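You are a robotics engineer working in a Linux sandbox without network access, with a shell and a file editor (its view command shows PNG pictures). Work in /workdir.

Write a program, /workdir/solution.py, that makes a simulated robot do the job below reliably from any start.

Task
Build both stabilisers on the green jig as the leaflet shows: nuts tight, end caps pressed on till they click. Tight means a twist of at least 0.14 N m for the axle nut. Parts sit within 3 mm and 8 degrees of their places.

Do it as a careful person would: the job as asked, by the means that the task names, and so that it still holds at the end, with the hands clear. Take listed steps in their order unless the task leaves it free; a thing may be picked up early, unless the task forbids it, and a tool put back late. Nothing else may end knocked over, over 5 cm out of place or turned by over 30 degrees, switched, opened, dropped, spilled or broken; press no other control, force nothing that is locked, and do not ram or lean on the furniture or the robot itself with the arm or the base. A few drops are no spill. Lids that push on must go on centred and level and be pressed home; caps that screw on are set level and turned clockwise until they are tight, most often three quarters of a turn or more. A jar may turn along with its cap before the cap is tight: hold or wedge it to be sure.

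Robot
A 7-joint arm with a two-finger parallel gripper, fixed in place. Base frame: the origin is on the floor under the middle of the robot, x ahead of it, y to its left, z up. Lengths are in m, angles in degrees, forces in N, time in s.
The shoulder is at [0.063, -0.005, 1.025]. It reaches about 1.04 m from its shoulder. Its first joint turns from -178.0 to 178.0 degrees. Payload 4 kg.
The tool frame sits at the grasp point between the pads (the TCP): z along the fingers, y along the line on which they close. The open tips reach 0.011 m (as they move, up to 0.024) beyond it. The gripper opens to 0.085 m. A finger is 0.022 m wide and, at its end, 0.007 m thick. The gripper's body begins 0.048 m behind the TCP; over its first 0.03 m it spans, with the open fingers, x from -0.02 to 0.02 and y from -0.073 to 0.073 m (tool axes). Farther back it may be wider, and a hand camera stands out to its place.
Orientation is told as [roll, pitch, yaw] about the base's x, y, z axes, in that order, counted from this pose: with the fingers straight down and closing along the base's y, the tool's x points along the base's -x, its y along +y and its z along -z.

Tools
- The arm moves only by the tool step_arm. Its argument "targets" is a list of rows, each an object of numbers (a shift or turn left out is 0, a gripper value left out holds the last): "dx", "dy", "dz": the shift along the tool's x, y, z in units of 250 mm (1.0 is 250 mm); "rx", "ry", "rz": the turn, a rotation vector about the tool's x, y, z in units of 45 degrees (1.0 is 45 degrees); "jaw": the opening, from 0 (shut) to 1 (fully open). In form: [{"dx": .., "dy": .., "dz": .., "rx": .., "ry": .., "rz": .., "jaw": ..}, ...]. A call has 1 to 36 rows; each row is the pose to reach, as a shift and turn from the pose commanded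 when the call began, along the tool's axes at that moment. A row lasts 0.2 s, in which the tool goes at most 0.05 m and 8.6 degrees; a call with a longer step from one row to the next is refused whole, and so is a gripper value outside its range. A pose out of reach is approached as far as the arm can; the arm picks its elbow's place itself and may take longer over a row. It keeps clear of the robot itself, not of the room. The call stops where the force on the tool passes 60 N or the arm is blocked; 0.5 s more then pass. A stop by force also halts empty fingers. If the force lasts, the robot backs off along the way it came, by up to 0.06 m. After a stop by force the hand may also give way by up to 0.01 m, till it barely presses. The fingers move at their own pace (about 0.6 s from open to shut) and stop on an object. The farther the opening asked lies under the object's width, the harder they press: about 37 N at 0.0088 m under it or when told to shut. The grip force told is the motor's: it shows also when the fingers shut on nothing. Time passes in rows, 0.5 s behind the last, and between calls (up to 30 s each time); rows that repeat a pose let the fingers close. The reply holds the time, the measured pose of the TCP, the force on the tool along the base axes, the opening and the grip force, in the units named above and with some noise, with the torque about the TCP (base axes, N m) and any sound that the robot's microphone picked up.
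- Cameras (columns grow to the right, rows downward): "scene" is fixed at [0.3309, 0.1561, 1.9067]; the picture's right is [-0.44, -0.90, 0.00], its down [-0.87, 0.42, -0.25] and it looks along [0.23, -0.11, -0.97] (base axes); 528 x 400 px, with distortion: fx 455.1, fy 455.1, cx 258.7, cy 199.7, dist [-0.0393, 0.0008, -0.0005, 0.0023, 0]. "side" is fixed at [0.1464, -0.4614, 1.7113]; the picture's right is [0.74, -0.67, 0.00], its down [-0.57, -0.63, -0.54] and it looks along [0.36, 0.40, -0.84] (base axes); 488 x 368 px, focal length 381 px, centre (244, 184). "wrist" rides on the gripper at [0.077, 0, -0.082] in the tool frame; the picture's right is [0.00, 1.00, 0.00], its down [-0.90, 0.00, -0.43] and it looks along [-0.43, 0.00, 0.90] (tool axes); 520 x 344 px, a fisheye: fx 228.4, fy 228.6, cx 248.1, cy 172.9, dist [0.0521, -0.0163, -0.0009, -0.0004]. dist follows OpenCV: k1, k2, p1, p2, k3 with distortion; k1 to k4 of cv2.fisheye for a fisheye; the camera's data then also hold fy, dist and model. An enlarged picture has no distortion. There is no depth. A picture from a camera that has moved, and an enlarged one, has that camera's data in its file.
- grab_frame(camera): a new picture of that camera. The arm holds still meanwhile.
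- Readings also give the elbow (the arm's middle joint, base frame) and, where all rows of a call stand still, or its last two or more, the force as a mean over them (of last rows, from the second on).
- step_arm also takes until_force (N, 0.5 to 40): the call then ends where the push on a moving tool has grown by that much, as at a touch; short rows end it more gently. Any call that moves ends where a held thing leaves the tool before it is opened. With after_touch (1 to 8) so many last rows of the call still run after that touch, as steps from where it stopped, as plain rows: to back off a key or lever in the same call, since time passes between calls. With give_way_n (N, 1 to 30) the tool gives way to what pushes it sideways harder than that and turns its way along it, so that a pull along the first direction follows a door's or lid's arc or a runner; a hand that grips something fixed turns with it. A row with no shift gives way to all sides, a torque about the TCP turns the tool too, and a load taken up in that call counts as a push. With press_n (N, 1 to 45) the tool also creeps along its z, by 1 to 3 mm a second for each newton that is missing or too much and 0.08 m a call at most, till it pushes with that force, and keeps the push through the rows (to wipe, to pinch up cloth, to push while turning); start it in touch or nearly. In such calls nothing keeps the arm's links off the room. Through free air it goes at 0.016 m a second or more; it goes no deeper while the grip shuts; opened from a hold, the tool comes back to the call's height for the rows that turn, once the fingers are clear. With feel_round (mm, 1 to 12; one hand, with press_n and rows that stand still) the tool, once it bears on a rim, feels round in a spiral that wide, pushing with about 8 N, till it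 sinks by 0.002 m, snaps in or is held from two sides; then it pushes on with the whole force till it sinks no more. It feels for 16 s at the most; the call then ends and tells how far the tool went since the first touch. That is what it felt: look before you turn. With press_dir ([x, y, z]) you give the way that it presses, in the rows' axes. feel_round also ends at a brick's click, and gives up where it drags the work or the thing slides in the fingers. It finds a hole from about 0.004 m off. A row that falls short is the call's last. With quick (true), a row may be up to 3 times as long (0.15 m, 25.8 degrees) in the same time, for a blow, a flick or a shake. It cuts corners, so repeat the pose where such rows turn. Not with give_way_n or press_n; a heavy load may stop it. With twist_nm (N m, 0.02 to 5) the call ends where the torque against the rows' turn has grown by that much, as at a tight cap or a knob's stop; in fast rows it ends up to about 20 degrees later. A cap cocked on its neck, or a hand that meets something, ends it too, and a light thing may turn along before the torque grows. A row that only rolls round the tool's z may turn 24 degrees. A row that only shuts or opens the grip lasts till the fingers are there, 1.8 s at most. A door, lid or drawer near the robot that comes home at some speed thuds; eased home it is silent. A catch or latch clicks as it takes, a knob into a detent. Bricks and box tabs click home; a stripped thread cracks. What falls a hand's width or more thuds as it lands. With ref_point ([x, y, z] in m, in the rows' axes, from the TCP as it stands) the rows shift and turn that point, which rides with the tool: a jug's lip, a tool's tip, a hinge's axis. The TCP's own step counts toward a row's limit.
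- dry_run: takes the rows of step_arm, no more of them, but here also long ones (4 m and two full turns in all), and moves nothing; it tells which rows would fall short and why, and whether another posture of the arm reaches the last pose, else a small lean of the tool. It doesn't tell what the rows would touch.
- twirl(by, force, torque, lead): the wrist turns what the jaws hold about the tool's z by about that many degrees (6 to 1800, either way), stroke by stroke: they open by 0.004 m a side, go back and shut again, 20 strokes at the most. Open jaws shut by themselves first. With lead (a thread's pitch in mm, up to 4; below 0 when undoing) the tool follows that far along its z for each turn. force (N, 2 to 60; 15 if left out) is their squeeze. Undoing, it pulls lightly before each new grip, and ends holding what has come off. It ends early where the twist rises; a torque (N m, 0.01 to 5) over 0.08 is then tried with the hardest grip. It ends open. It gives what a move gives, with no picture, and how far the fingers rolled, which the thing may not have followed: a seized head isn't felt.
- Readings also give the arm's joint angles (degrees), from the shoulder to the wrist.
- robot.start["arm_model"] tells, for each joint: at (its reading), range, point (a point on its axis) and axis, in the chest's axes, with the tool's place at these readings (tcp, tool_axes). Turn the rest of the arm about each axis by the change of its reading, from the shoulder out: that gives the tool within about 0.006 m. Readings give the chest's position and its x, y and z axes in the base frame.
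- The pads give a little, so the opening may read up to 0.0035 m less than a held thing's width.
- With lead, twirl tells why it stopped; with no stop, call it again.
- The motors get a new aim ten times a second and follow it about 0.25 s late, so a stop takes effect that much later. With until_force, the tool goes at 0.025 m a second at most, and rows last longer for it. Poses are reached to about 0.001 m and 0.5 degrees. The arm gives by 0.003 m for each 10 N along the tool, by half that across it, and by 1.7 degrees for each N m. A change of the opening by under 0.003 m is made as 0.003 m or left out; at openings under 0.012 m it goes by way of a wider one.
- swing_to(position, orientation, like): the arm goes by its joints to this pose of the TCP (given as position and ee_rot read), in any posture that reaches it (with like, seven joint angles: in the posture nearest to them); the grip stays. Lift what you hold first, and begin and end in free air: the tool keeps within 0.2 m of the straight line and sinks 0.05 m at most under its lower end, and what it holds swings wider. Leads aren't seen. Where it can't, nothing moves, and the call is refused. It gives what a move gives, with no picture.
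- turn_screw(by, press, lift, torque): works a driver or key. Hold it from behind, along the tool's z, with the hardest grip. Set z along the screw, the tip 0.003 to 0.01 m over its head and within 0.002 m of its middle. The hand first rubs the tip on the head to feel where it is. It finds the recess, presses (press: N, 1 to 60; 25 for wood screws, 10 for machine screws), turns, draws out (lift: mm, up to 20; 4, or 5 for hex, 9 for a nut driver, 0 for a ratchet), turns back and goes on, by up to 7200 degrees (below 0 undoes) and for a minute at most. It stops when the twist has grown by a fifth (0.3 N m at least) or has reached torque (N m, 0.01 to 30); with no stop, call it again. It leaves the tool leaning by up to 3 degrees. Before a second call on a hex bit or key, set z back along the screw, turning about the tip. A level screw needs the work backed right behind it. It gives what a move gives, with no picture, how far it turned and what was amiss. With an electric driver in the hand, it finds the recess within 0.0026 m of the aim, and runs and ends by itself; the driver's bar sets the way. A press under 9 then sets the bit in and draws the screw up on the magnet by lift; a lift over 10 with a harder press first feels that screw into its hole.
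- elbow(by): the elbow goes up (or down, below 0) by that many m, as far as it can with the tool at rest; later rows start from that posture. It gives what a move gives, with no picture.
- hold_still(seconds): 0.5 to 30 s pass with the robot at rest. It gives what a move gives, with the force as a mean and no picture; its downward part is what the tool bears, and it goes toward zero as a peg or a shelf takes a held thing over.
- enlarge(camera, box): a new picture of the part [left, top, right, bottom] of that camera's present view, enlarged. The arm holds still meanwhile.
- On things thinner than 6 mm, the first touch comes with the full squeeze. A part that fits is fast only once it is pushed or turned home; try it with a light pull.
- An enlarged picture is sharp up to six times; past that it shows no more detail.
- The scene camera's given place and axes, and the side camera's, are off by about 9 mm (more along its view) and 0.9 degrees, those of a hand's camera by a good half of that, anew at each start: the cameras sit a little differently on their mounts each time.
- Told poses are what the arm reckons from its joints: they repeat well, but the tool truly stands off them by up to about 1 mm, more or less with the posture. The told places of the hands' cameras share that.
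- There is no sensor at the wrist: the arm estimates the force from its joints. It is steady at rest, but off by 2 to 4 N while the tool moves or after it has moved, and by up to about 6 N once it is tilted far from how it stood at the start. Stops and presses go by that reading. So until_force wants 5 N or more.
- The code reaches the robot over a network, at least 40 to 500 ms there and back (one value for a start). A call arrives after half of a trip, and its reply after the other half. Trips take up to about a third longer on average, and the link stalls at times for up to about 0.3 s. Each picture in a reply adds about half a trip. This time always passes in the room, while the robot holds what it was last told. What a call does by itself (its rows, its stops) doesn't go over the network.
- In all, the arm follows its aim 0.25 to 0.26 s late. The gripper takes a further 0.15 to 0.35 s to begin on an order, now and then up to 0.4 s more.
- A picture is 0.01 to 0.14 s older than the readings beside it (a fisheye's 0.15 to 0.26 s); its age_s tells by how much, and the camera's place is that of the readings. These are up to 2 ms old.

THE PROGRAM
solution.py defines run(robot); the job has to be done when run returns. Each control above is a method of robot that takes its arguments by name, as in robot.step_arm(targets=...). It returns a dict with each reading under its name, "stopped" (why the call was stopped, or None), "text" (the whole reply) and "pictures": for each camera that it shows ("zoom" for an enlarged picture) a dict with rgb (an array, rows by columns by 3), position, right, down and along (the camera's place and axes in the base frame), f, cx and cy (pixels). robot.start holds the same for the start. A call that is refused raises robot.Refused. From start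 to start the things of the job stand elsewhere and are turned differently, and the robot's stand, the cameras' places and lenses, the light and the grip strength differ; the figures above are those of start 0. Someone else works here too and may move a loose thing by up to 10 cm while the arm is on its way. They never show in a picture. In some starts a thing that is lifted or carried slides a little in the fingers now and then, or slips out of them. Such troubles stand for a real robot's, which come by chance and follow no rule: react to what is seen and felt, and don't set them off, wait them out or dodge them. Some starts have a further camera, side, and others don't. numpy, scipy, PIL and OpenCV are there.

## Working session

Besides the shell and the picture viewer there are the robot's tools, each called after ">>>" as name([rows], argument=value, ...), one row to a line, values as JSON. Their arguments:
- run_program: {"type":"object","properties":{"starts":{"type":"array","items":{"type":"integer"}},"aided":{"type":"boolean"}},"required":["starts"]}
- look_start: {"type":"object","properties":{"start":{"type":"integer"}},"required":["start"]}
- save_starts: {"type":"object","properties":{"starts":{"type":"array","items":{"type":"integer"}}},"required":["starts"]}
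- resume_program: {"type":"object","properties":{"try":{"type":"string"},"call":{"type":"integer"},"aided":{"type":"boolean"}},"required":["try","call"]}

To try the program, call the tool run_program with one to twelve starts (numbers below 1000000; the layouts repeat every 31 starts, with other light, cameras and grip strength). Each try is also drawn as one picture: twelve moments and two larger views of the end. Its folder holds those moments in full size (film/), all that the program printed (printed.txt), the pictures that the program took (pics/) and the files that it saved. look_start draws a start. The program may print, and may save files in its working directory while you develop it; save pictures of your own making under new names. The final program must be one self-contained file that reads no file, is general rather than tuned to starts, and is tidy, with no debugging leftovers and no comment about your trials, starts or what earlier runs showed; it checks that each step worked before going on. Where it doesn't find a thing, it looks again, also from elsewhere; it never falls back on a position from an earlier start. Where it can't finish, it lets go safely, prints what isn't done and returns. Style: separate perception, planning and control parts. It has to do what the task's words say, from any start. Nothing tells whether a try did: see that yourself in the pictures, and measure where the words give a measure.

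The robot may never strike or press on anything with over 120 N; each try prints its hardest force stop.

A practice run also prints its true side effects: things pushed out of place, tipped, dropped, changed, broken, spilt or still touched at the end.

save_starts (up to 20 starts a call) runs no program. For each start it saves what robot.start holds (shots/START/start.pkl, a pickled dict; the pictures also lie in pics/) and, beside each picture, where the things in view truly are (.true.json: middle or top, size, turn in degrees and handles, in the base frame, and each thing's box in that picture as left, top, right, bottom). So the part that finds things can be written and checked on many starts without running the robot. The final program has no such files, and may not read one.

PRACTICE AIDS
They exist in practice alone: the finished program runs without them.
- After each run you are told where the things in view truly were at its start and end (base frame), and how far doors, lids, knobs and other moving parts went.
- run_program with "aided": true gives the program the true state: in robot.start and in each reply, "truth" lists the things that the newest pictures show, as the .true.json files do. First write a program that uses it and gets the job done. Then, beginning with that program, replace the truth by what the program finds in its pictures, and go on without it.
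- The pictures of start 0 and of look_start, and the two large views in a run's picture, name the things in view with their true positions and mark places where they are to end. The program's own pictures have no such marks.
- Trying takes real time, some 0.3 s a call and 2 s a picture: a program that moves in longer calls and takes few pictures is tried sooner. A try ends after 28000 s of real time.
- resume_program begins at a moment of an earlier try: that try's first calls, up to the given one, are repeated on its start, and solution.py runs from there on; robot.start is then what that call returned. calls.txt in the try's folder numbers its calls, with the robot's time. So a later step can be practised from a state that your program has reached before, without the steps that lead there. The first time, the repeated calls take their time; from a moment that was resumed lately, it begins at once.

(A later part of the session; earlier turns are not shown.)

>>> run_program(starts=[993,998,1005,1007,1012,1013,1015,1018,1019,1020,1021,1022])

```text
start 993: the program ran to its end; ended at 1321 s after 566 calls; force stops 0; side effects: none; picture: runs/039_start993/film.png
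truly, at the start (base frame, m): stabiliser jig middle [0.35, 0.449, 0.818], turned -45.0 degrees; axle bolt middle [-0.041, 0.545, 0.784], turned -173.0 degrees; brass bush middle [0.008, 0.625, 0.771], turned -33.0 degrees; stabiliser wheel middle [-0.139, 0.708, 0.768], turned 40.0 degrees; wide washer middle [0.079, 0.638, 0.762], turned -33.0 degrees; wide washer middle [0.051, 0.596, 0.762], turned -33.0 degrees; spacer middle [0.021, 0.404, 0.746], turned -24.0 degrees; cranked bracket middle [0.135, 0.551, 0.796], turned -33.0 degrees; axle bolt middle [0.391, 0.053, 0.784], turned -16.0 degrees; brass bush middle [0.511, 0.119, 0.771], turned -45.0 degrees; stabiliser wheel middle [0.618, -0.034, 0.766], turned -142.0 degrees; wide washer middle [0.509, 0.191, 0.762], turned -45.0 degrees; wide washer middle [0.474, 0.156, 0.762], turned -45.0 degrees; spacer middle [0.368, 0.126, 0.746], turned 33.0 degrees; cranked bracket middle [0.413, 0.229, 0.796], turned -45.0 degrees; axle nut middle [0.06, 0.499, 0.757], turned 147.0 degrees
truly, at the end (base frame, m): stabiliser jig middle [0.35, 0.449, 0.818], turned -45.0 degrees; axle bolt middle [0.266, 0.467, 0.807], turned 130.0 degrees; brass bush middle [0.266, 0.467, 0.79], turned -64.0 degrees; stabiliser wheel middle [0.265, 0.467, 0.79], turned 12.0 degrees; wide washer middle [0.266, 0.467, 0.811], turned -52.0 degrees; wide washer middle [0.266, 0.467, 0.829], turned -42.0 degrees; spacer middle [0.266, 0.467, 0.818], turned -114.0 degrees; cranked bracket middle [0.314, 0.514, 0.856], turned -46.0 degrees; axle bolt middle [0.368, 0.365, 0.807], turned 10.0 degrees; brass bush middle [0.368, 0.365, 0.79], turned -19.0 degrees; stabiliser wheel middle [0.368, 0.365, 0.79], turned -48.0 degrees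; wide washer middle [0.368, 0.365, 0.829], turned -42.0 degrees; spacer middle [0.368, 0.365, 0.818], turned 32.0 degrees; cranked bracket middle [0.416, 0.412, 0.856], turned -45.0 degrees; axle nut middle [0.266, 0.467, 0.835], turned -21.0 degrees; end cap middle [0.266, 0.467, 0.852], turned 82.0 degrees
Both stabilisers are built.

start 998: the program ran to its end; ended at 1299 s after 601 calls; force stops 0; side effects: none; picture: runs/039_start998/film.png
truly, at the start (base frame, m): stabiliser jig middle [0.715, 0.12, 0.818], turned -90.0 degrees; axle bolt middle [0.527, 0.215, 0.784], turned 165.0 degrees; brass bush middle [0.595, 0.467, 0.771], turned -90.0 degrees; stabiliser wheel middle [0.639, 0.641, 0.767], turned 82.0 degrees; wide washer middle [0.645, 0.415, 0.762], turned -90.0 degrees; wide washer middle [0.595, 0.415, 0.762], turned -90.0 degrees; spacer middle [0.796, 0.363, 0.746], turned 165.0 degrees; cranked bracket middle [0.604, 0.32, 0.796], turned -90.0 degrees; axle bolt middle [0.488, -0.113, 0.784], turned 134.0 degrees; brass bush middle [0.613, -0.231, 0.771], turned -86.0 degrees; stabiliser wheel middle [0.598, -0.407, 0.767], turned 5.0 degrees; wide washer middle [0.66, -0.176, 0.762], turned -86.0 degrees; wide washer middle [0.61, -0.179, 0.762], turned -86.0 degrees; spacer middle [0.544, 0.171, 0.746], turned -171.0 degrees; cranked bracket middle [0.612, -0.084, 0.796], turned -86.0 degrees; axle nut middle [0.661, 0.361, 0.757], turned -32.0 degrees
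truly, at the end (base frame, m): stabiliser jig middle [0.715, 0.12, 0.818], turned -90.0 degrees; axle bolt middle [0.668, 0.192, 0.807], turned 146.0 degrees; brass bush middle [0.668, 0.192, 0.79], turned -126.0 degrees; stabiliser wheel middle [0.668, 0.193, 0.79], turned 112.0 degrees; wide washer middle [0.668, 0.192, 0.811], turned -99.0 degrees; wide washer middle [0.668, 0.193, 0.829], turned -69.0 degrees; spacer middle [0.668, 0.192, 0.818], turned -148.0 degrees; cranked bracket middle [0.736, 0.193, 0.856], turned -90.0 degrees; axle bolt middle [0.668, 0.048, 0.807], turned 146.0 degrees; brass bush middle [0.668, 0.048, 0.79], turned -50.0 degrees; stabiliser wheel middle [0.668, 0.049, 0.79], turned 92.0 degrees; wide washer middle [0.668, 0.049, 0.829], turned -67.0 degrees; spacer middle [0.668, 0.049, 0.818], turned 146.0 degrees; cranked bracket middle [0.736, 0.049, 0.856], turned -90.0 degrees; axle nut middle [0.668, 0.192, 0.835], turned -113.0 degrees; end cap middle [0.668, 0.192, 0.852], turned 143.0 degrees
Trying again: the nut slipped out of the fingers.
Trying again: the nut is not on the jig.
Both stabilisers are built.

start 1005: the program ran to its end; ended at 1532 s after 656 calls; force stops 0; side effects: none; picture: runs/039_start1005/film.png
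truly, at the start (base frame, m): stabiliser jig middle [0.456, 0.484, 0.818], turned -45.0 degrees; axle bolt middle [0.028, 0.549, 0.747], turned -78.0 degrees; brass bush middle [0.124, 0.651, 0.771], turned -48.0 degrees; stabiliser wheel middle [-0.009, 0.75, 0.769], turned 68.0 degrees; wide washer middle [0.196, 0.647, 0.762], turned -48.0 degrees; wide washer middle [0.159, 0.613, 0.762], turned -48.0 degrees; spacer middle [0.277, 0.414, 0.746], turned 176.0 degrees; cranked bracket middle [0.229, 0.549, 0.796], turned -48.0 degrees; axle bolt middle [0.414, 0.335, 0.784], turned 70.0 degrees; brass bush middle [0.617, 0.154, 0.771], turned -45.0 degrees; stabiliser wheel middle [0.614, 0.02, 0.768], turned 61.0 degrees; wide washer middle [0.615, 0.226, 0.762], turned -45.0 degrees; wide washer middle [0.58, 0.191, 0.762], turned -45.0 degrees; spacer middle [0.472, 0.147, 0.746], turned -14.0 degrees; cranked bracket middle [0.519, 0.264, 0.796], turned -45.0 degrees; axle nut middle [0.071, 0.501, 0.745], turned 153.0 degrees
truly, at the end (base frame, m): stabiliser jig middle [0.456, 0.484, 0.818], turned -45.0 degrees; axle bolt middle [0.372, 0.502, 0.807], turned -50.0 degrees; brass bush middle [0.372, 0.502, 0.79], turned -78.0 degrees; stabiliser wheel middle [0.372, 0.502, 0.79], turned -60.0 degrees; wide washer middle [0.372, 0.502, 0.811], turned -55.0 degrees; wide washer middle [0.371, 0.502, 0.829], turned -162.0 degrees; spacer middle [0.372, 0.502, 0.818], turned 169.0 degrees; cranked bracket middle [0.42, 0.549, 0.856], turned -46.0 degrees; axle bolt middle [0.474, 0.4, 0.807], turned 71.0 degrees; brass bush middle [0.474, 0.4, 0.79], turned -18.0 degrees; stabiliser wheel middle [0.473, 0.4, 0.79], turned 53.0 degrees; wide washer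 middle [0.474, 0.4, 0.829], turned -19.0 degrees; spacer middle [0.474, 0.4, 0.818], turned -12.0 degrees; cranked bracket middle [0.521, 0.449, 0.856], turned -45.0 degrees; axle nut middle [0.372, 0.502, 0.835], turned 106.0 degrees; end cap middle [0.372, 0.502, 0.851], turned -157.0 degrees
Trying again: the nut slipped out of the fingers.
Trying again: the nut is not on the jig.
Both stabilisers are built.

start 1007: the program ran to its end; ended at 1568 s after 647 calls; force stops 0; side effects: none; picture: runs/039_start1007/film.png
truly, at the start (base frame, m): stabiliser jig middle [0.456, 0.484, 0.818], turned -45.0 degrees; axle bolt middle [0.168, 0.783, 0.77], turned 62.0 degrees; brass bush middle [0.129, 0.636, 0.771], turned -46.0 degrees; stabiliser wheel middle [0.017, 0.784, 0.766], turned 38.0 degrees; wide washer middle [0.201, 0.634, 0.762], turned -46.0 degrees; wide washer middle [0.165, 0.599, 0.762], turned -46.0 degrees; spacer middle [0.15, 0.446, 0.746], turned -22.0 degrees; cranked bracket middle [0.238, 0.537, 0.796], turned -46.0 degrees; axle bolt middle [0.451, 0.126, 0.784], turned 22.0 degrees; brass bush middle [0.619, 0.161, 0.771], turned -42.0 degrees; stabiliser wheel middle [0.684, 0.102, 0.77], turned -42.0 degrees; wide washer middle [0.613, 0.233, 0.762], turned -42.0 degrees; wide washer middle [0.58, 0.195, 0.762], turned -42.0 degrees; spacer middle [0.56, 0.081, 0.749], turned -42.0 degrees; cranked bracket middle [0.515, 0.266, 0.796], turned -42.0 degrees; axle nut middle [0.274, 0.335, 0.745], turned -71.0 degrees
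truly, at the end (base frame, m): stabiliser jig middle [0.456, 0.484, 0.818], turned -45.0 degrees; axle bolt middle [0.372, 0.502, 0.807], turned -170.0 degrees; brass bush middle [0.372, 0.502, 0.79], turned -76.0 degrees; stabiliser wheel middle [0.371, 0.502, 0.79], turned -71.0 degrees; wide washer middle [0.372, 0.502, 0.811], turned -58.0 degrees; wide washer middle [0.372, 0.502, 0.829], turned -51.0 degrees; spacer middle [0.372, 0.502, 0.818], turned -31.0 degrees; cranked bracket middle [0.42, 0.55, 0.856], turned -45.0 degrees; axle bolt middle [0.474, 0.4, 0.807], turned 10.0 degrees; brass bush middle [0.474, 0.4, 0.79], turned 2.0 degrees; stabiliser wheel middle [0.474, 0.4, 0.79], turned -10.0 degrees; wide washer middle [0.473, 0.4, 0.811], turned -40.0 degrees; wide washer middle [0.473, 0.401, 0.829], turned -57.0 degrees; spacer middle [0.474, 0.401, 0.818], turned 138.0 degrees; cranked bracket middle [0.522, 0.448, 0.856], turned -46.0 degrees; axle nut middle [0.372, 0.502, 0.835], turned -136.0 degrees
Both stabilisers are built.

start 1012: the program ran to its end; ended at 1627 s after 644 calls; force stops 0; side effects: none; picture: runs/039_start1012/film.png
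truly, at the start (base frame, m): stabiliser jig middle [0.665, 0.17, 0.818], turned -90.0 degrees; axle bolt middle [0.591, 0.445, 0.796], turned 130.0 degrees; brass bush middle [0.548, 0.54, 0.771], turned -85.0 degrees; stabiliser wheel middle [0.549, 0.67, 0.77], turned 16.0 degrees; wide washer middle [0.603, 0.492, 0.762], turned -85.0 degrees; wide washer middle [0.553, 0.488, 0.762], turned -85.0 degrees; spacer middle [0.816, 0.421, 0.746], turned 29.0 degrees; cranked bracket middle [0.57, 0.394, 0.796], turned -85.0 degrees; axle bolt middle [0.417, -0.159, 0.784], turned 9.0 degrees; brass bush middle [0.553, -0.179, 0.771], turned -91.0 degrees; stabiliser wheel middle [0.477, -0.325, 0.77], turned -105.0 degrees; wide washer middle [0.604, -0.129, 0.762], turned -91.0 degrees; wide washer middle [0.554, -0.127, 0.762], turned -91.0 degrees; spacer middle [0.471, 0.167, 0.746], turned -82.0 degrees; cranked bracket middle [0.565, -0.033, 0.796], turned -91.0 degrees; axle nut middle [0.544, 0.438, 0.757], turned -177.0 degrees
truly, at the end (base frame, m): stabiliser jig middle [0.665, 0.17, 0.818], turned -90.0 degrees; axle bolt middle [0.618, 0.242, 0.807], turned 25.0 degrees; brass bush middle [0.618, 0.243, 0.79], turned -131.0 degrees; stabiliser wheel middle [0.618, 0.243, 0.79], turned 32.0 degrees; wide washer middle [0.618, 0.242, 0.829], turned -89.0 degrees; cranked bracket middle [0.686, 0.242, 0.856], turned -91.0 degrees; axle bolt middle [0.618, 0.098, 0.807], turned 85.0 degrees; brass bush middle [0.618, 0.098, 0.79], turned -55.0 degrees; stabiliser wheel middle [0.617, 0.099, 0.79], turned -68.0 degrees; wide washer middle [0.618, 0.098, 0.811], turned -61.0 degrees; wide washer middle [0.618, 0.098, 0.829], turned -55.0 degrees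; spacer middle [0.618, 0.098, 0.818], turned -109.0 degrees; cranked bracket middle [0.686, 0.098, 0.856], turned -91.0 degrees; axle nut middle [0.618, 0.242, 0.835], turned 121.0 degrees; end cap middle [0.618, 0.242, 0.851], turned 9.0 degrees; axle nut middle [0.618, 0.098, 0.835], turned -119.0 degrees
Both stabilisers are built.

start 1013: the program ran to its end; ended at 1430 s after 563 calls; force stops 0; side effects: none; picture: runs/039_start1013/film.png
truly, at the start (base frame, m): stabiliser jig middle [0.421, 0.449, 0.818], turned -45.0 degrees; axle bolt middle [0.235, 0.636, 0.784], turned 179.0 degrees; brass bush middle [0.093, 0.611, 0.771], turned -44.0 degrees; stabiliser wheel middle [-0.051, 0.622, 0.769], turned -117.0 degrees; wide washer middle [0.165, 0.612, 0.762], turned -44.0 degrees; wide washer middle [0.131, 0.575, 0.762], turned -44.0 degrees; spacer middle [0.279, 0.299, 0.746], turned 144.0 degrees; cranked bracket middle [0.206, 0.516, 0.796], turned -44.0 degrees; axle bolt middle [0.462, 0.045, 0.784], turned 144.0 degrees; brass bush middle [0.583, 0.112, 0.771], turned -47.0 degrees; stabiliser wheel middle [0.614, 0.0, 0.77], turned 172.0 degrees; wide washer middle [0.585, 0.184, 0.762], turned -47.0 degrees; wide washer middle [0.548, 0.15, 0.762], turned -47.0 degrees; spacer middle [0.37, 0.163, 0.746], turned 49.0 degrees; cranked bracket middle [0.49, 0.226, 0.796], turned -47.0 degrees; axle nut middle [0.071, 0.443, 0.745], turned 171.0 degrees
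truly, at the end (base frame, m): stabiliser jig middle [0.421, 0.449, 0.818], turned -45.0 degrees; axle bolt middle [0.337, 0.467, 0.807], turned 130.0 degrees; brass bush middle [0.336, 0.467, 0.79], turned -75.0 degrees; stabiliser wheel middle [0.336, 0.467, 0.79], turned -142.0 degrees; wide washer middle [0.337, 0.467, 0.811], turned -56.0 degrees; wide washer middle [0.336, 0.467, 0.829], turned -44.0 degrees; spacer middle [0.337, 0.467, 0.818], turned -165.0 degrees; cranked bracket middle [0.384, 0.515, 0.856], turned -45.0 degrees; axle bolt middle [0.438, 0.365, 0.807], turned -170.0 degrees; brass bush middle [0.438, 0.365, 0.79], turned -1.0 degrees; stabiliser wheel middle [0.438, 0.365, 0.79], turned -156.0 degrees; wide washer middle [0.439, 0.365, 0.811], turned -27.0 degrees; wide washer middle [0.438, 0.366, 0.829], turned -22.0 degrees; spacer middle [0.438, 0.365, 0.818], turned 57.0 degrees; cranked bracket middle [0.486, 0.413, 0.856], turned -46.0 degrees; axle nut middle [0.337, 0.467, 0.835], turned -139.0 degrees
Both stabilisers are built.

start 1015: the program ran to its end; ended at 1380 s after 619 calls; force stops 0; side effects: none; picture: runs/039_start1015/film.png
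truly, at the start (base frame, m): stabiliser jig middle [0.456, 0.484, 0.818], turned -45.0 degrees; axle bolt middle [0.298, 0.681, 0.748], turned -13.0 degrees; brass bush middle [0.135, 0.64, 0.771], turned -45.0 degrees; stabiliser wheel middle [0.077, 0.739, 0.77], turned 170.0 degrees; wide washer middle [0.207, 0.639, 0.762], turned -45.0 degrees; wide washer middle [0.171, 0.603, 0.762], turned -45.0 degrees; spacer middle [0.248, 0.412, 0.746], turned -62.0 degrees; cranked bracket middle [0.245, 0.542, 0.796], turned -45.0 degrees; axle bolt middle [0.373, 0.256, 0.784], turned -20.0 degrees; brass bush middle [0.622, 0.157, 0.771], turned -44.0 degrees; stabiliser wheel middle [0.73, 0.026, 0.768], turned 31.0 degrees; wide washer middle [0.619, 0.229, 0.762], turned -44.0 degrees; wide washer middle [0.584, 0.193, 0.762], turned -44.0 degrees; spacer middle [0.51, 0.103, 0.746], turned -121.0 degrees; cranked bracket middle [0.521, 0.265, 0.796], turned -44.0 degrees; axle nut middle [0.08, 0.544, 0.745], turned -25.0 degrees
truly, at the end (base frame, m): stabiliser jig middle [0.456, 0.484, 0.818], turned -45.0 degrees; axle bolt middle [0.372, 0.502, 0.807], turned -49.0 degrees; brass bush middle [0.372, 0.502, 0.79], turned -64.0 degrees; stabiliser wheel middle [0.372, 0.502, 0.79], turned -147.0 degrees; wide washer middle [0.372, 0.502, 0.829], turned -55.0 degrees; spacer middle [0.372, 0.503, 0.818], turned -70.0 degrees; cranked bracket middle [0.419, 0.551, 0.856], turned -45.0 degrees; axle bolt middle [0.474, 0.4, 0.807], turned -49.0 degrees; brass bush middle [0.473, 0.4, 0.79], turned 0.0 degrees; stabiliser wheel middle [0.474, 0.4, 0.79], turned 120.0 degrees; wide washer middle [0.474, 0.4, 0.811], turned -33.0 degrees; wide washer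 middle [0.474, 0.4, 0.829], turned -25.0 degrees; spacer middle [0.473, 0.401, 0.818], turned -130.0 degrees; cranked bracket middle [0.521, 0.449, 0.856], turned -45.0 degrees; axle nut middle [0.372, 0.502, 0.835], turned -66.0 degrees; end cap middle [0.372, 0.503, 0.852], turned 5.0 degrees
Both stabilisers are built.

start 1018: the program ran to its end; ended at 1451 s after 563 calls; force stops 0; side effects: none; picture: runs/039_start1018/film.png
truly, at the start (base frame, m): stabiliser jig middle [0.456, 0.414, 0.818], turned -45.0 degrees; axle bolt middle [0.255, 0.354, 0.784], turned -114.0 degrees; brass bush middle [0.133, 0.571, 0.771], turned -44.0 degrees; stabiliser wheel middle [0.025, 0.718, 0.767], turned -128.0 degrees; wide washer middle [0.205, 0.571, 0.762], turned -44.0 degrees; wide washer middle [0.17, 0.535, 0.762], turned -44.0 degrees; spacer middle [-0.002, 0.547, 0.746], turned 46.0 degrees; cranked bracket middle [0.245, 0.476, 0.796], turned -44.0 degrees; axle bolt middle [0.418, 0.166, 0.784], turned -162.0 degrees; brass bush middle [0.62, 0.073, 0.771], turned -47.0 degrees; stabiliser wheel middle [0.723, -0.055, 0.769], turned 124.0 degrees; wide washer middle [0.621, 0.145, 0.762], turned -47.0 degrees; wide washer middle [0.584, 0.111, 0.762], turned -47.0 degrees; spacer middle [0.369, 0.185, 0.746], turned 167.0 degrees; cranked bracket middle [0.526, 0.186, 0.796], turned -47.0 degrees; axle nut middle [0.319, 0.667, 0.745], turned 35.0 degrees
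truly, at the end (base frame, m): stabiliser jig middle [0.456, 0.414, 0.818], turned -45.0 degrees; axle bolt middle [0.372, 0.431, 0.807], turned -110.0 degrees; brass bush middle [0.372, 0.432, 0.79], turned -83.0 degrees; stabiliser wheel middle [0.372, 0.432, 0.79], turned 155.0 degrees; wide washer middle [0.372, 0.431, 0.811], turned -66.0 degrees; wide washer middle [0.372, 0.431, 0.829], turned -48.0 degrees; spacer middle [0.372, 0.431, 0.818], turned 34.0 degrees; cranked bracket middle [0.42, 0.479, 0.856], turned -45.0 degrees; axle bolt middle [0.474, 0.33, 0.807], turned -170.0 degrees; brass bush middle [0.474, 0.33, 0.79], turned -18.0 degrees; stabiliser wheel middle [0.474, 0.329, 0.79], turned -126.0 degrees; wide washer middle [0.474, 0.33, 0.829], turned -29.0 degrees; spacer middle [0.474, 0.33, 0.818], turned 167.0 degrees; cranked bracket middle [0.522, 0.377, 0.856], turned -45.0 degrees; axle nut middle [0.372, 0.431, 0.835], turned -21.0 degrees; end cap middle [0.372, 0.431, 0.851], turned -124.0 degrees
Both stabilisers are built.

start 1019: the program ran to its end; ended at 1326 s after 608 calls; force stops 0; side effects: none; picture: runs/039_start1019/film.png
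truly, at the start (base frame, m): stabiliser jig middle [0.565, 0.12, 0.818], turned -90.0 degrees; axle bolt middle [0.581, 0.562, 0.774], turned 28.0 degrees; brass bush middle [0.461, 0.459, 0.771], turned -90.0 degrees; stabiliser wheel middle [0.428, 0.581, 0.77], turned 78.0 degrees; wide washer middle [0.51, 0.407, 0.762], turned -90.0 degrees; wide washer middle [0.46, 0.407, 0.762], turned -90.0 degrees; spacer middle [0.699, 0.396, 0.746], turned -164.0 degrees; cranked bracket middle [0.469, 0.312, 0.796], turned -90.0 degrees; axle bolt middle [0.319, -0.213, 0.784], turned -108.0 degrees; brass bush middle [0.452, -0.225, 0.771], turned -93.0 degrees; stabiliser wheel middle [0.423, -0.358, 0.77], turned 95.0 degrees; wide washer middle [0.505, -0.176, 0.762], turned -93.0 degrees; wide washer middle [0.455, -0.173, 0.762], turned -93.0 degrees; spacer middle [0.397, 0.117, 0.746], turned -174.0 degrees; cranked bracket middle [0.469, -0.079, 0.796], turned -93.0 degrees; axle nut middle [0.356, 0.223, 0.745], turned -143.0 degrees
truly, at the end (base frame, m): stabiliser jig middle [0.565, 0.12, 0.818], turned -90.0 degrees; axle bolt middle [0.518, 0.192, 0.807], turned 85.0 degrees; brass bush middle [0.518, 0.192, 0.79], turned -113.0 degrees; stabiliser wheel middle [0.517, 0.193, 0.79], turned 35.0 degrees; wide washer middle [0.518, 0.193, 0.811], turned -95.0 degrees; wide washer middle [0.518, 0.193, 0.829], turned -71.0 degrees; spacer middle [0.518, 0.193, 0.818], turned -148.0 degrees; cranked bracket middle [0.585, 0.192, 0.856], turned -91.0 degrees; axle bolt middle [0.518, 0.048, 0.807], turned -35.0 degrees; brass bush middle [0.518, 0.048, 0.79], turned -70.0 degrees; stabiliser wheel middle [0.518, 0.048, 0.79], turned 143.0 degrees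; wide washer middle [0.518, 0.049, 0.829], turned -54.0 degrees; spacer middle [0.518, 0.048, 0.818], turned 141.0 degrees; cranked bracket middle [0.585, 0.048, 0.856], turned -90.0 degrees; axle nut middle [0.518, 0.192, 0.835], turned 116.0 degrees; end cap middle [0.518, 0.192, 0.852], turned -134.0 degrees
Both stabilisers are built.

start 1020: the program ran to its end; ended at 1506 s after 718 calls; force stops 0; side effects: none; picture: runs/039_start1020/film.png
truly, at the start (base frame, m): stabiliser jig middle [0.421, 0.52, 0.818], turned -45.0 degrees; axle bolt middle [0.166, 0.479, 0.784], turned -108.0 degrees; brass bush middle [0.097, 0.679, 0.771], turned -46.0 degrees; stabiliser wheel middle [-0.02, 0.762, 0.77], turned -27.0 degrees; wide washer middle [0.169, 0.676, 0.762], turned -46.0 degrees; wide washer middle [0.133, 0.641, 0.762], turned -46.0 degrees; spacer middle [0.242, 0.477, 0.746], turned 82.0 degrees; cranked bracket middle [0.205, 0.579, 0.796], turned -46.0 degrees; axle bolt middle [0.371, 0.226, 0.784], turned 55.0 degrees; brass bush middle [0.581, 0.189, 0.771], turned -45.0 degrees; stabiliser wheel middle [0.686, 0.043, 0.767], turned 137.0 degrees; wide washer middle [0.58, 0.262, 0.762], turned -45.0 degrees; wide washer middle [0.544, 0.226, 0.762], turned -45.0 degrees; spacer middle [0.515, 0.083, 0.746], turned -29.0 degrees; cranked bracket middle [0.484, 0.3, 0.796], turned -45.0 degrees; axle nut middle [0.224, 0.641, 0.757], turned -11.0 degrees
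truly, at the end (base frame, m): stabiliser jig middle [0.421, 0.52, 0.818], turned -45.0 degrees; axle bolt middle [0.337, 0.537, 0.807], turned -170.0 degrees; brass bush middle [0.337, 0.537, 0.79], turned -78.0 degrees; stabiliser wheel middle [0.337, 0.537, 0.79], turned -108.0 degrees; wide washer middle [0.336, 0.537, 0.811], turned -57.0 degrees; wide washer middle [0.336, 0.538, 0.829], turned -46.0 degrees; spacer middle [0.336, 0.537, 0.818], turned 73.0 degrees; cranked bracket middle [0.385, 0.585, 0.856], turned -45.0 degrees; axle bolt middle [0.438, 0.436, 0.807], turned 10.0 degrees; brass bush middle [0.439, 0.435, 0.79], turned -32.0 degrees; stabiliser wheel middle [0.438, 0.435, 0.79], turned -135.0 degrees; wide washer middle [0.438, 0.435, 0.811], turned -24.0 degrees; wide washer middle [0.438, 0.436, 0.829], turned -32.0 degrees; spacer middle [0.439, 0.436, 0.818], turned 12.0 degrees; cranked bracket middle [0.486, 0.483, 0.856], turned -45.0 degrees; axle nut middle [0.337, 0.537, 0.835], turned -139.0 degrees
Trying again: the bolt slipped out of the fingers.
Trying again: the bolt is not on the jig.
Trying again: the cap slipped out of the fingers.
Trying again: the cap is not on the jig.
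Trying again: the cap slipped out of the fingers.
Both stabilisers are built.

start 1021: the program ran to its end; ended at 1313 s after 484 calls; force stops 0; side effects: st bolt0 on the floor; picture: runs/039_start1021/film.png
truly, at the start (base frame, m): stabiliser jig middle [0.456, 0.484, 0.818], turned -45.0 degrees; axle bolt middle [0.007, 0.592, 0.748], turned -47.0 degrees; brass bush middle [0.125, 0.664, 0.771], turned -41.0 degrees; stabiliser wheel middle [0.026, 0.794, 0.769], turned 176.0 degrees; wide washer middle [0.197, 0.667, 0.762], turned -41.0 degrees; wide washer middle [0.165, 0.63, 0.762], turned -41.0 degrees; spacer middle [0.27, 0.4, 0.746], turned 92.0 degrees; cranked bracket middle [0.242, 0.574, 0.796], turned -41.0 degrees; axle bolt middle [0.553, 0.023, 0.784], turned 19.0 degrees; brass bush middle [0.617, 0.154, 0.771], turned -45.0 degrees; stabiliser wheel middle [0.679, 0.092, 0.77], turned -45.0 degrees; wide washer middle [0.615, 0.226, 0.762], turned -45.0 degrees; wide washer middle [0.58, 0.191, 0.762], turned -45.0 degrees; spacer middle [0.457, 0.157, 0.746], turned 73.0 degrees; cranked bracket middle [0.519, 0.264, 0.796], turned -45.0 degrees; axle nut middle [0.318, 0.729, 0.745], turned -2.0 degrees
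truly, at the end (base frame, m): stabiliser jig middle [0.456, 0.484, 0.818], turned -45.0 degrees; axle bolt middle [0.026, 0.212, 0.009], turned 83.0 degrees; brass bush middle [0.125, 0.664, 0.771], turned -41.0 degrees; stabiliser wheel middle [0.026, 0.794, 0.769], turned 176.0 degrees; wide washer middle [0.197, 0.667, 0.762], turned -41.0 degrees; wide washer middle [0.165, 0.63, 0.762], turned -41.0 degrees; spacer middle [0.27, 0.4, 0.746], turned 92.0 degrees; cranked bracket middle [0.242, 0.574, 0.796], turned -42.0 degrees; axle bolt middle [0.553, 0.023, 0.784], turned 19.0 degrees; brass bush middle [0.617, 0.154, 0.771], turned -45.0 degrees; stabiliser wheel middle [0.679, 0.092, 0.77], turned -45.0 degrees; wide washer middle [0.615, 0.226, 0.762], turned -45.0 degrees; wide washer middle [0.58, 0.191, 0.762], turned -45.0 degrees; spacer middle [0.457, 0.157, 0.746], turned 73.0 degrees; cranked bracket middle [0.519, 0.264, 0.796], turned -45.0 degrees; axle nut middle [0.318, 0.729, 0.745], turned -2.0 degrees
Trying again: the bolt slipped out of the fingers.
Trying again: the bolt is no longer where it was seen.
Trying again: the bolt is no longer where it was seen.
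Trying again: the bolt is no longer where it was seen.
Trying again: the bolt is no longer where it was seen.
Trying again: the bolt is no longer where it was seen.
Trying again: the bolt is no longer where it was seen.
Trying again: the bolt is no longer where it was seen.
Trying again: the bolt is no longer where it was seen.
Trying again: the bolt is no longer where it was seen.
Trying again: the bolt is no longer where it was seen.
Trying again: the bolt is no longer where it was seen.
Trying again: the bolt is no longer where it was seen.
Trying again: the bolt is no longer where it was seen.
Trying again: the bolt is no longer where it was seen.
Stopped, because too many tries went wrong.
Not done: left bolt, right bolt, left bush, right bush, left wheel, right wheel, left washer, right washer, left spacer, right spacer, left bracket, right bracket, left washer, right washer, left nut, right nut, left cap, right cap

start 1022: the program ran to its end; ended at 1444 s after 588 calls; force stops 0; side effects: none; picture: runs/039_start1022/film.png
truly, at the start (base frame, m): stabiliser jig middle [0.456, 0.484, 0.818], turned -45.0 degrees; axle bolt middle [0.28, 0.709, 0.784], turned 14.0 degrees; brass bush middle [0.124, 0.654, 0.771], turned -47.0 degrees; stabiliser wheel middle [0.018, 0.73, 0.77], turned 47.0 degrees; wide washer middle [0.197, 0.651, 0.762], turned -47.0 degrees; wide washer middle [0.16, 0.616, 0.762], turned -47.0 degrees; spacer middle [0.3, 0.375, 0.746], turned -108.0 degrees; cranked bracket middle [0.232, 0.553, 0.796], turned -47.0 degrees; axle bolt middle [0.728, 0.022, 0.784], turned -120.0 degrees; brass bush middle [0.617, 0.154, 0.771], turned -45.0 degrees; stabiliser wheel middle [0.679, 0.092, 0.77], turned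 -45.0 degrees; wide washer middle [0.615, 0.226, 0.762], turned -45.0 degrees; wide washer middle [0.58, 0.191, 0.762], turned -45.0 degrees; spacer middle [0.396, 0.323, 0.746], turned -118.0 degrees; cranked bracket middle [0.519, 0.264, 0.796], turned -45.0 degrees; axle nut middle [-0.019, 0.625, 0.745], turned -91.0 degrees
truly, at the end (base frame, m): stabiliser jig middle [0.456, 0.484, 0.818], turned -45.0 degrees; axle bolt middle [0.372, 0.502, 0.807], turned 10.0 degrees; brass bush middle [0.372, 0.502, 0.79], turned -83.0 degrees; stabiliser wheel middle [0.371, 0.503, 0.79], turned 58.0 degrees; wide washer middle [0.372, 0.502, 0.811], turned -60.0 degrees; wide washer middle [0.372, 0.502, 0.829], turned -59.0 degrees; spacer middle [0.372, 0.502, 0.818], turned -102.0 degrees; cranked bracket middle [0.42, 0.55, 0.856], turned -45.0 degrees; axle bolt middle [0.474, 0.4, 0.807], turned -50.0 degrees; brass bush middle [0.473, 0.4, 0.79], turned 34.0 degrees; stabiliser wheel middle [0.473, 0.4, 0.79], turned -13.0 degrees; wide washer middle [0.473, 0.4, 0.829], turned -23.0 degrees; spacer middle [0.474, 0.401, 0.818], turned -158.0 degrees; cranked bracket middle [0.522, 0.448, 0.856], turned -46.0 degrees; axle nut middle [0.372, 0.502, 0.835], turned 166.0 degrees; end cap middle [0.372, 0.502, 0.851], turned -153.0 degrees
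Both stabilisers are built.
```

```bash
cd /workdir && ls runs | tail -20 && cmp solution.py tmp/sol039_clean.py && echo same && ls runs/039_start1021 runs/039_start1021/film && cat runs/039_start1021/printed.txt && tail -60 runs/039_start1021/calls.txt
```

```text
037_start27
038_start27
038_start44
038_start46
038_start54
038_start58
038_start60
038_start89
039_start1005
039_start1007
039_start1012
039_start1013
039_start1015
039_start1018
039_start1019
039_start1020
039_start1021
039_start1022
039_start993
039_start998
same
runs/039_start1021:
calls.txt
film
film.png
pics
printed.txt
solution.py

runs/039_start1021/film:
00_0s.png
01_25s.png
02_59s.png
03_113s.png
04_152s.png
05_189s.png
06_332s.png
07_457s.png
08_621s.png
09_825s.png
10_1160s.png
11_1313s.png
Trying again: the bolt slipped out of the fingers.
Trying again: the bolt is no longer where it was seen.
Trying again: the bolt is no longer where it was seen.
Trying again: the bolt is no longer where it was seen.
Trying again: the bolt is no longer where it was seen.
Trying again: the bolt is no longer where it was seen.
Trying again: the bolt is no longer where it was seen.
Trying again: the bolt is no longer where it was seen.
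Trying again: the bolt is no longer where it was seen.
Trying again: the bolt is no longer where it was seen.
Trying again: the bolt is no longer where it was seen.
Trying again: the bolt is no longer where it was seen.
Trying again: the bolt is no longer where it was seen.
Trying again: the bolt is no longer where it was seen.
Trying again: the bolt is no longer where it was seen.
Stopped, because too many tries went wrong.
Not done: left bolt, right bolt, left bush, right bush, left wheel, right wheel, left washer, right washer, left spacer, right spacer, left bracket, right bracket, left washer, right washer, left nut, right nut, left cap, right cap
425 1101.6 s enlarge
426 1136.0 s step_arm
427 1137.4 s hold_still
428 1137.7 s enlarge
429 1138.1 s enlarge
430 1158.2 s step_arm
431 1159.5 s hold_still
432 1159.8 s enlarge
433 1161.6 s step_arm
434 1162.9 s hold_still
435 1163.2 s enlarge
436 1177.0 s step_arm
437 1178.3 s hold_still
438 1178.7 s enlarge
439 1179.1 s enlarge
440 1193.0 s step_arm
441 1194.3 s hold_still
442 1194.6 s enlarge
443 1196.8 s step_arm
444 1198.2 s hold_still
445 1198.5 s enlarge
446 1216.8 s step_arm
447 1218.0 s hold_still
448 1218.4 s enlarge
449 1218.9 s enlarge
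450 1221.6 s step_arm
451 1223.0 s hold_still
452 1223.3 s enlarge
453 1223.7 s enlarge
454 1225.8 s step_arm
455 1227.0 s hold_still
456 1227.3 s enlarge
457 1227.8 s enlarge
458 1229.8 s step_arm
459 1231.1 s hold_still
460 1231.5 s enlarge
461 1231.9 s enlarge
462 1233.9 s step_arm
463 1235.2 s hold_still
464 1235.6 s enlarge
465 1236.1 s enlarge
466 1238.3 s step_arm
467 1239.7 s hold_still
468 1240.0 s enlarge
469 1240.5 s enlarge
470 1242.8 s step_arm
471 1244.1 s hold_still
472 1244.4 s enlarge
473 1244.8 s enlarge
474 1279.7 s step_arm
475 1281.1 s hold_still
476 1281.4 s enlarge
477 1281.9 s enlarge
478 1297.2 s step_arm
479 1298.5 s hold_still
480 1298.8 s enlarge
481 1300.6 s step_arm
482 1302.0 s hold_still
483 1302.2 s enlarge
484 1312.9 s step_arm
```

```bash
cd /workdir && for d in runs/039_*; do echo "== $d"; cat $d/printed.txt; done
```

```text
== runs/039_start1005
Trying again: the nut slipped out of the fingers.
Trying again: the nut is not on the jig.
Both stabilisers are built.
== runs/039_start1007
Both stabilisers are built.
== runs/039_start1012
Both stabilisers are built.
== runs/039_start1013
Both stabilisers are built.
== runs/039_start1015
Both stabilisers are built.
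== runs/039_start1018
Both stabilisers are built.
== runs/039_start1019
Both stabilisers are built.
== runs/039_start1020
Trying again: the bolt slipped out of the fingers.
Trying again: the bolt is not on the jig.
Trying again: the cap slipped out of the fingers.
Trying again: the cap is not on the jig.
Trying again: the cap slipped out of the fingers.
Both stabilisers are built.
== runs/039_start1021
Trying again: the bolt slipped out of the fingers.
Trying again: the bolt is no longer where it was seen.
Trying again: the bolt is no longer where it was seen.
Trying again: the bolt is no longer where it was seen.
Trying again: the bolt is no longer where it was seen.
Trying again: the bolt is no longer where it was seen.
Trying again: the bolt is no longer where it was seen.
Trying again: the bolt is no longer where it was seen.
Trying again: the bolt is no longer where it was seen.
Trying again: the bolt is no longer where it was seen.
Trying again: the bolt is no longer where it was seen.
Trying again: the bolt is no longer where it was seen.
Trying again: the bolt is no longer where it was seen.
Trying again: the bolt is no longer where it was seen.
Trying again: the bolt is no longer where it was seen.
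Stopped, because too many tries went wrong.
Not done: left bolt, right bolt, left bush, right bush, left wheel, right wheel, left washer, right washer, left spacer, right spacer, left bracket, right bracket, left washer, right washer, left nut, right nut, left cap, right cap
== runs/039_start1022
Both stabilisers are built.
== runs/039_start993
Both stabilisers are built.
== runs/039_start998
Trying again: the nut slipped out of the fingers.
Trying again: the nut is not on the jig.
Both stabilisers are built.
```

View /workdir/runs/039_start1021/film.png

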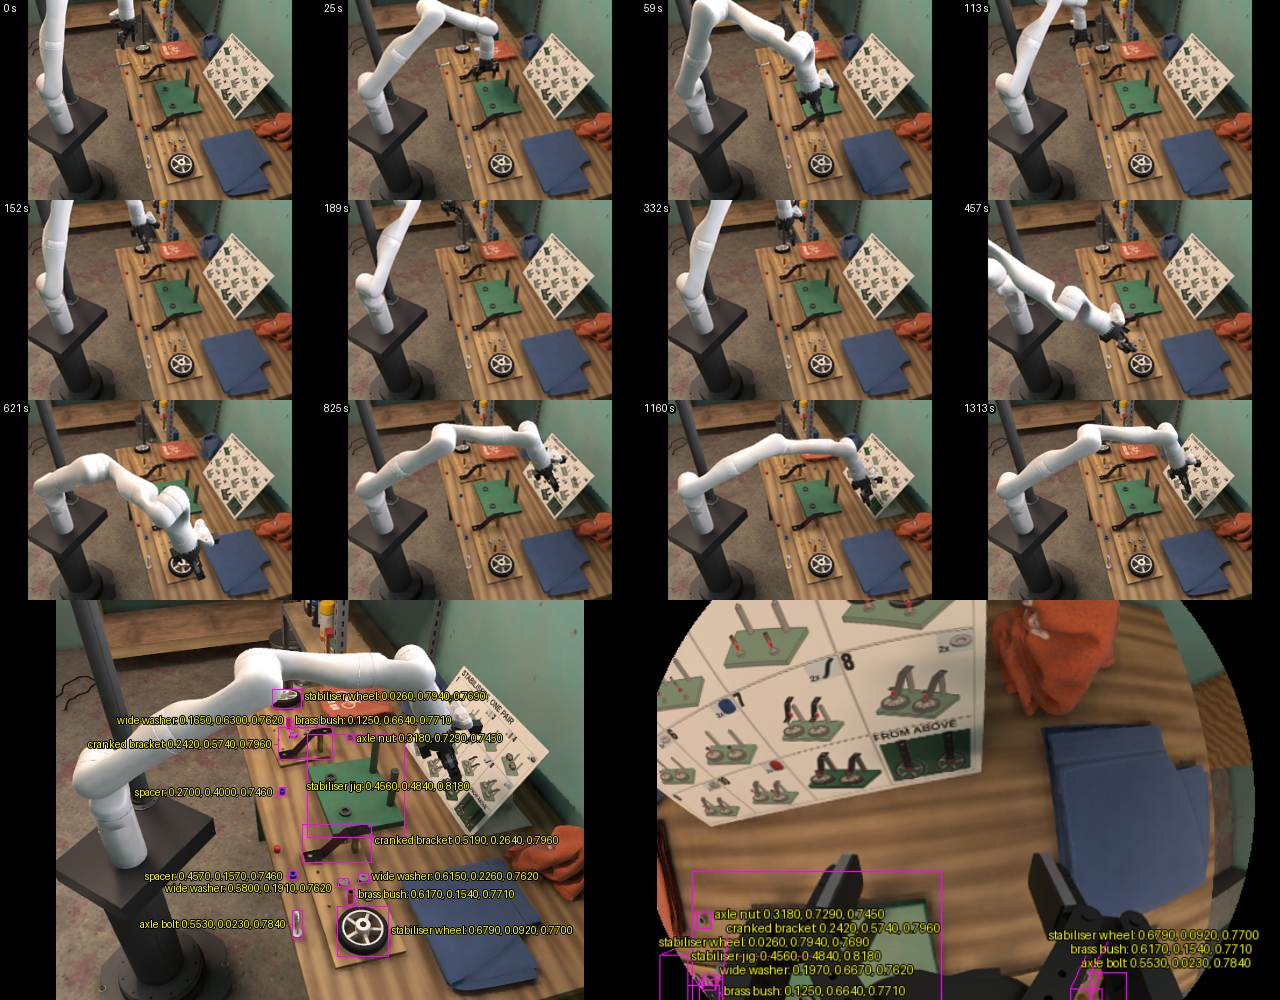

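```bash
cd /workdir && head -90 runs/039_start1021/calls.txt | tr '\n' ';'; echo; ls runs/039_start1021/pics | head -80; python3 -c "
from PIL import Image
import glob
for d in sorted(glob.glob('runs/039_*')):
    f=sorted(glob.glob(d+'/film/*.png'))
    print(d, Image.open(d+'/film.png').size, Image.open(f[-1]).size, f[-1], sorted(glob.glob(d+'/pics/*.png'))[-3:])
"
```

```text
1 0.9 s step_arm;2 7.3 s swing_to;3 11.4 s step_arm;4 12.8 s hold_still;5 13.1 s enlarge;6 17.5 s step_arm;7 18.8 s hold_still;8 19.1 s enlarge;9 23.7 s step_arm;10 25.0 s hold_still;11 25.4 s enlarge;12 28.7 s step_arm;13 30.0 s hold_still;14 30.4 s enlarge;15 30.9 s enlarge;16 34.2 s step_arm;17 35.5 s hold_still;18 35.8 s enlarge;19 37.6 s step_arm;20 38.9 s hold_still;21 39.3 s enlarge;22 42.7 s step_arm;23 44.0 s hold_still;24 44.4 s enlarge;25 44.9 s enlarge;26 48.3 s step_arm;27 49.7 s hold_still;28 50.0 s enlarge;29 53.5 s step_arm;30 54.8 s hold_still;31 55.1 s enlarge;32 55.5 s enlarge;33 57.6 s step_arm;34 58.9 s hold_still;35 59.3 s enlarge;36 59.8 s enlarge;37 61.8 s step_arm;38 63.1 s hold_still;39 63.4 s enlarge;40 63.9 s enlarge;41 66.0 s step_arm;42 67.3 s hold_still;43 67.6 s enlarge;44 68.0 s enlarge;45 70.1 s step_arm;46 71.4 s hold_still;47 71.7 s enlarge;48 72.2 s enlarge;49 74.2 s step_arm;50 75.5 s hold_still;51 75.8 s enlarge;52 76.2 s enlarge;53 78.5 s step_arm;54 79.8 s hold_still;55 80.2 s enlarge;56 80.6 s enlarge;57 113.0 s step_arm;58 114.3 s hold_still;59 114.7 s enlarge;60 118.1 s step_arm;61 119.4 s hold_still;62 119.7 s enlarge;63 133.3 s step_arm;64 136.9 s step_arm;65 138.3 s step_arm;66 139.8 s step_arm;67 141.4 s step_arm;68 147.8 s step_arm;69 152.2 s step_arm;70 153.5 s hold_still;71 153.8 s enlarge;72 154.2 s enlarge;73 161.0 s step_arm;74 162.3 s hold_still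;75 162.6 s enlarge;76 163.0 s enlarge;77 165.2 s step_arm;78 166.6 s hold_still;79 166.9 s enlarge;80 167.4 s enlarge;81 169.6 s step_arm;82 170.9 s hold_still;83 171.2 s enlarge;84 171.7 s enlarge;85 174.5 s step_arm;86 175.8 s hold_still;87 176.1 s enlarge;88 176.5 s enlarge;89 178.6 s step_arm;90 179.8 s hold_still;
000_scene.json
000_scene.png
000_side.json
000_side.png
000_wrist.json
000_wrist.png
007_zoom.json
007_zoom.png
011_zoom.json
011_zoom.png
015_zoom.json
015_zoom.png
019_zoom.json
019_zoom.png
020_zoom.json
020_zoom.png
024_zoom.json
024_zoom.png
027_zoom.json
027_zoom.png
031_zoom.json
031_zoom.png
032_zoom.json
032_zoom.png
036_zoom.json
036_zoom.png
040_zoom.json
040_zoom.png
041_zoom.json
041_zoom.png
045_zoom.json
045_zoom.png
046_zoom.json
046_zoom.png
049_zoom.json
049_zoom.png
050_zoom.json
050_zoom.png
054_zoom.json
054_zoom.png
055_zoom.json
055_zoom.png
059_zoom.json
059_zoom.png
060_zoom.json
060_zoom.png
063_zoom.json
063_zoom.png
064_zoom.json
064_zoom.png
068_zoom.json
068_zoom.png
069_zoom.json
069_zoom.png
073_zoom.json
073_zoom.png
077_zoom.json
077_zoom.png
089_zoom.json
089_zoom.png
090_zoom.json
090_zoom.png
094_zoom.json
094_zoom.png
095_zoom.json
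095_zoom.png
098_zoom.json
098_zoom.png
099_zoom.json
099_zoom.png
103_zoom.json
103_zoom.png
104_zoom.json
104_zoom.png
107_zoom.json
107_zoom.png
108_zoom.json
108_zoom.png
112_zoom.json
112_zoom.png
runs/039_start1005 (1280, 1000) (640, 400) runs/039_start1005/film/11_1532s.png ['runs/039_start1005/pics/695_zoom.png', 'runs/039_start1005/pics/706_zoom.png', 'runs/039_start1005/pics/714_zoom.png']
runs/039_start1007 (1280, 1000) (640, 400) runs/039_start1007/film/11_1568s.png ['runs/039_start1007/pics/686_zoom.png', 'runs/039_start1007/pics/696_zoom.png', 'runs/039_start1007/pics/704_zoom.png']
runs/039_start1012 (1280, 1000) (640, 400) runs/039_start1012/film/11_1627s.png ['runs/039_start1012/pics/685_zoom.png', 'runs/039_start1012/pics/696_zoom.png', 'runs/039_start1012/pics/704_zoom.png']
runs/039_start1013 (1280, 1000) (640, 400) runs/039_start1013/film/11_1430s.png ['runs/039_start1013/pics/601_zoom.png', 'runs/039_start1013/pics/611_zoom.png', 'runs/039_start1013/pics/619_zoom.png']
runs/039_start1015 (1280, 1000) (640, 400) runs/039_start1015/film/11_1380s.png ['runs/039_start1015/pics/653_zoom.png', 'runs/039_start1015/pics/663_zoom.png', 'runs/039_start1015/pics/671_zoom.png']
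runs/039_start1018 (1280, 1000) (640, 400) runs/039_start1018/film/11_1451s.png ['runs/039_start1018/pics/602_zoom.png', 'runs/039_start1018/pics/612_zoom.png', 'runs/039_start1018/pics/620_zoom.png']
runs/039_start1019 (1280, 1000) (640, 400) runs/039_start1019/film/11_1326s.png ['runs/039_start1019/pics/642_zoom.png', 'runs/039_start1019/pics/652_zoom.png', 'runs/039_start1019/pics/660_zoom.png']
runs/039_start1020 (1280, 1000) (640, 400) runs/039_start1020/film/11_1506s.png ['runs/039_start1020/pics/755_zoom.png', 'runs/039_start1020/pics/765_zoom.png', 'runs/039_start1020/pics/774_zoom.png']
runs/039_start1021 (1280, 1000) (640, 400) runs/039_start1021/film/11_1313s.png ['runs/039_start1021/pics/524_zoom.png', 'runs/039_start1021/pics/528_zoom.png', 'runs/039_start1021/pics/531_zoom.png']
runs/039_start1022 (1280, 1000) (640, 400) runs/039_start1022/film/11_1444s.png ['runs/039_start1022/pics/626_zoom.png', 'runs/039_start1022/pics/636_zoom.png', 'runs/039_start1022/pics/644_zoom.png']
runs/039_start993 (1280, 1000) (640, 400) runs/039_start993/film/11_1321s.png ['runs/039_start993/pics/601_zoom.png', 'runs/039_start993/pics/611_zoom.png', 'runs/039_start993/pics/619_zoom.png']
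runs/039_start998 (1280, 1000) (640, 400) runs/039_start998/film/11_1299s.png ['runs/039_start998/pics/635_zoom.png', 'runs/039_start998/pics/645_zoom.png', 'runs/039_start998/pics/653_zoom.png']
```

```bash
cd /workdir && python3 -c "
from PIL import Image, ImageDraw
import glob
ds=[d for d in sorted(glob.glob('runs/039_*')) if '1021' not in d]
W,H=480,360
sh=Image.new('RGB',(W*4,H*3))
sh2=Image.new('RGB',(W*4,H*3))
for i,d in enumerate(ds):
    im=Image.open(sorted(glob.glob(d+'/film/*.png'))[-1]).convert('RGB')
    import numpy as np
    a=np.asarray(im).astype(int)
    m=(a[...,1]>a[...,0]+20)&(a[...,1]>a[...,2]+15)
    import cv2
    n,l,s,c=cv2.connectedComponentsWithStats(cv2.dilate(m.astype('uint8'),np.ones((9,9),'uint8')))
    best=None
    for k in range(1,n):
        if s[k,4]>800:
            dd=np.hypot(c[k][0]-320,c[k][1]-200)
            if best is None or dd<best[0]: best=(dd,c[k])
    cx,cy=best[1] if best else (320,200)
    cr=im.crop((int(cx-100),int(cy-95),int(cx+100),int(cy+55))).resize((W,H),Image.LANCZOS)
    ImageDraw.Draw(cr).text((4,4),d,fill=(255,255,0))
    sh.paste(cr,(i%4*W,i//4*H))
    f=Image.open(d+'/film.png').convert('RGB').crop((640,600,1280,1000)).resize((W,300),Image.LANCZOS)
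    ImageDraw.Draw(f).text((4,4),d,fill=(255,255,0))
    sh2.paste(f,(i%4*W,i//4*H))
sh.save('tmp/end039.png'); sh2.save('tmp/end039w.png')
"
```

```text
(no output)
```

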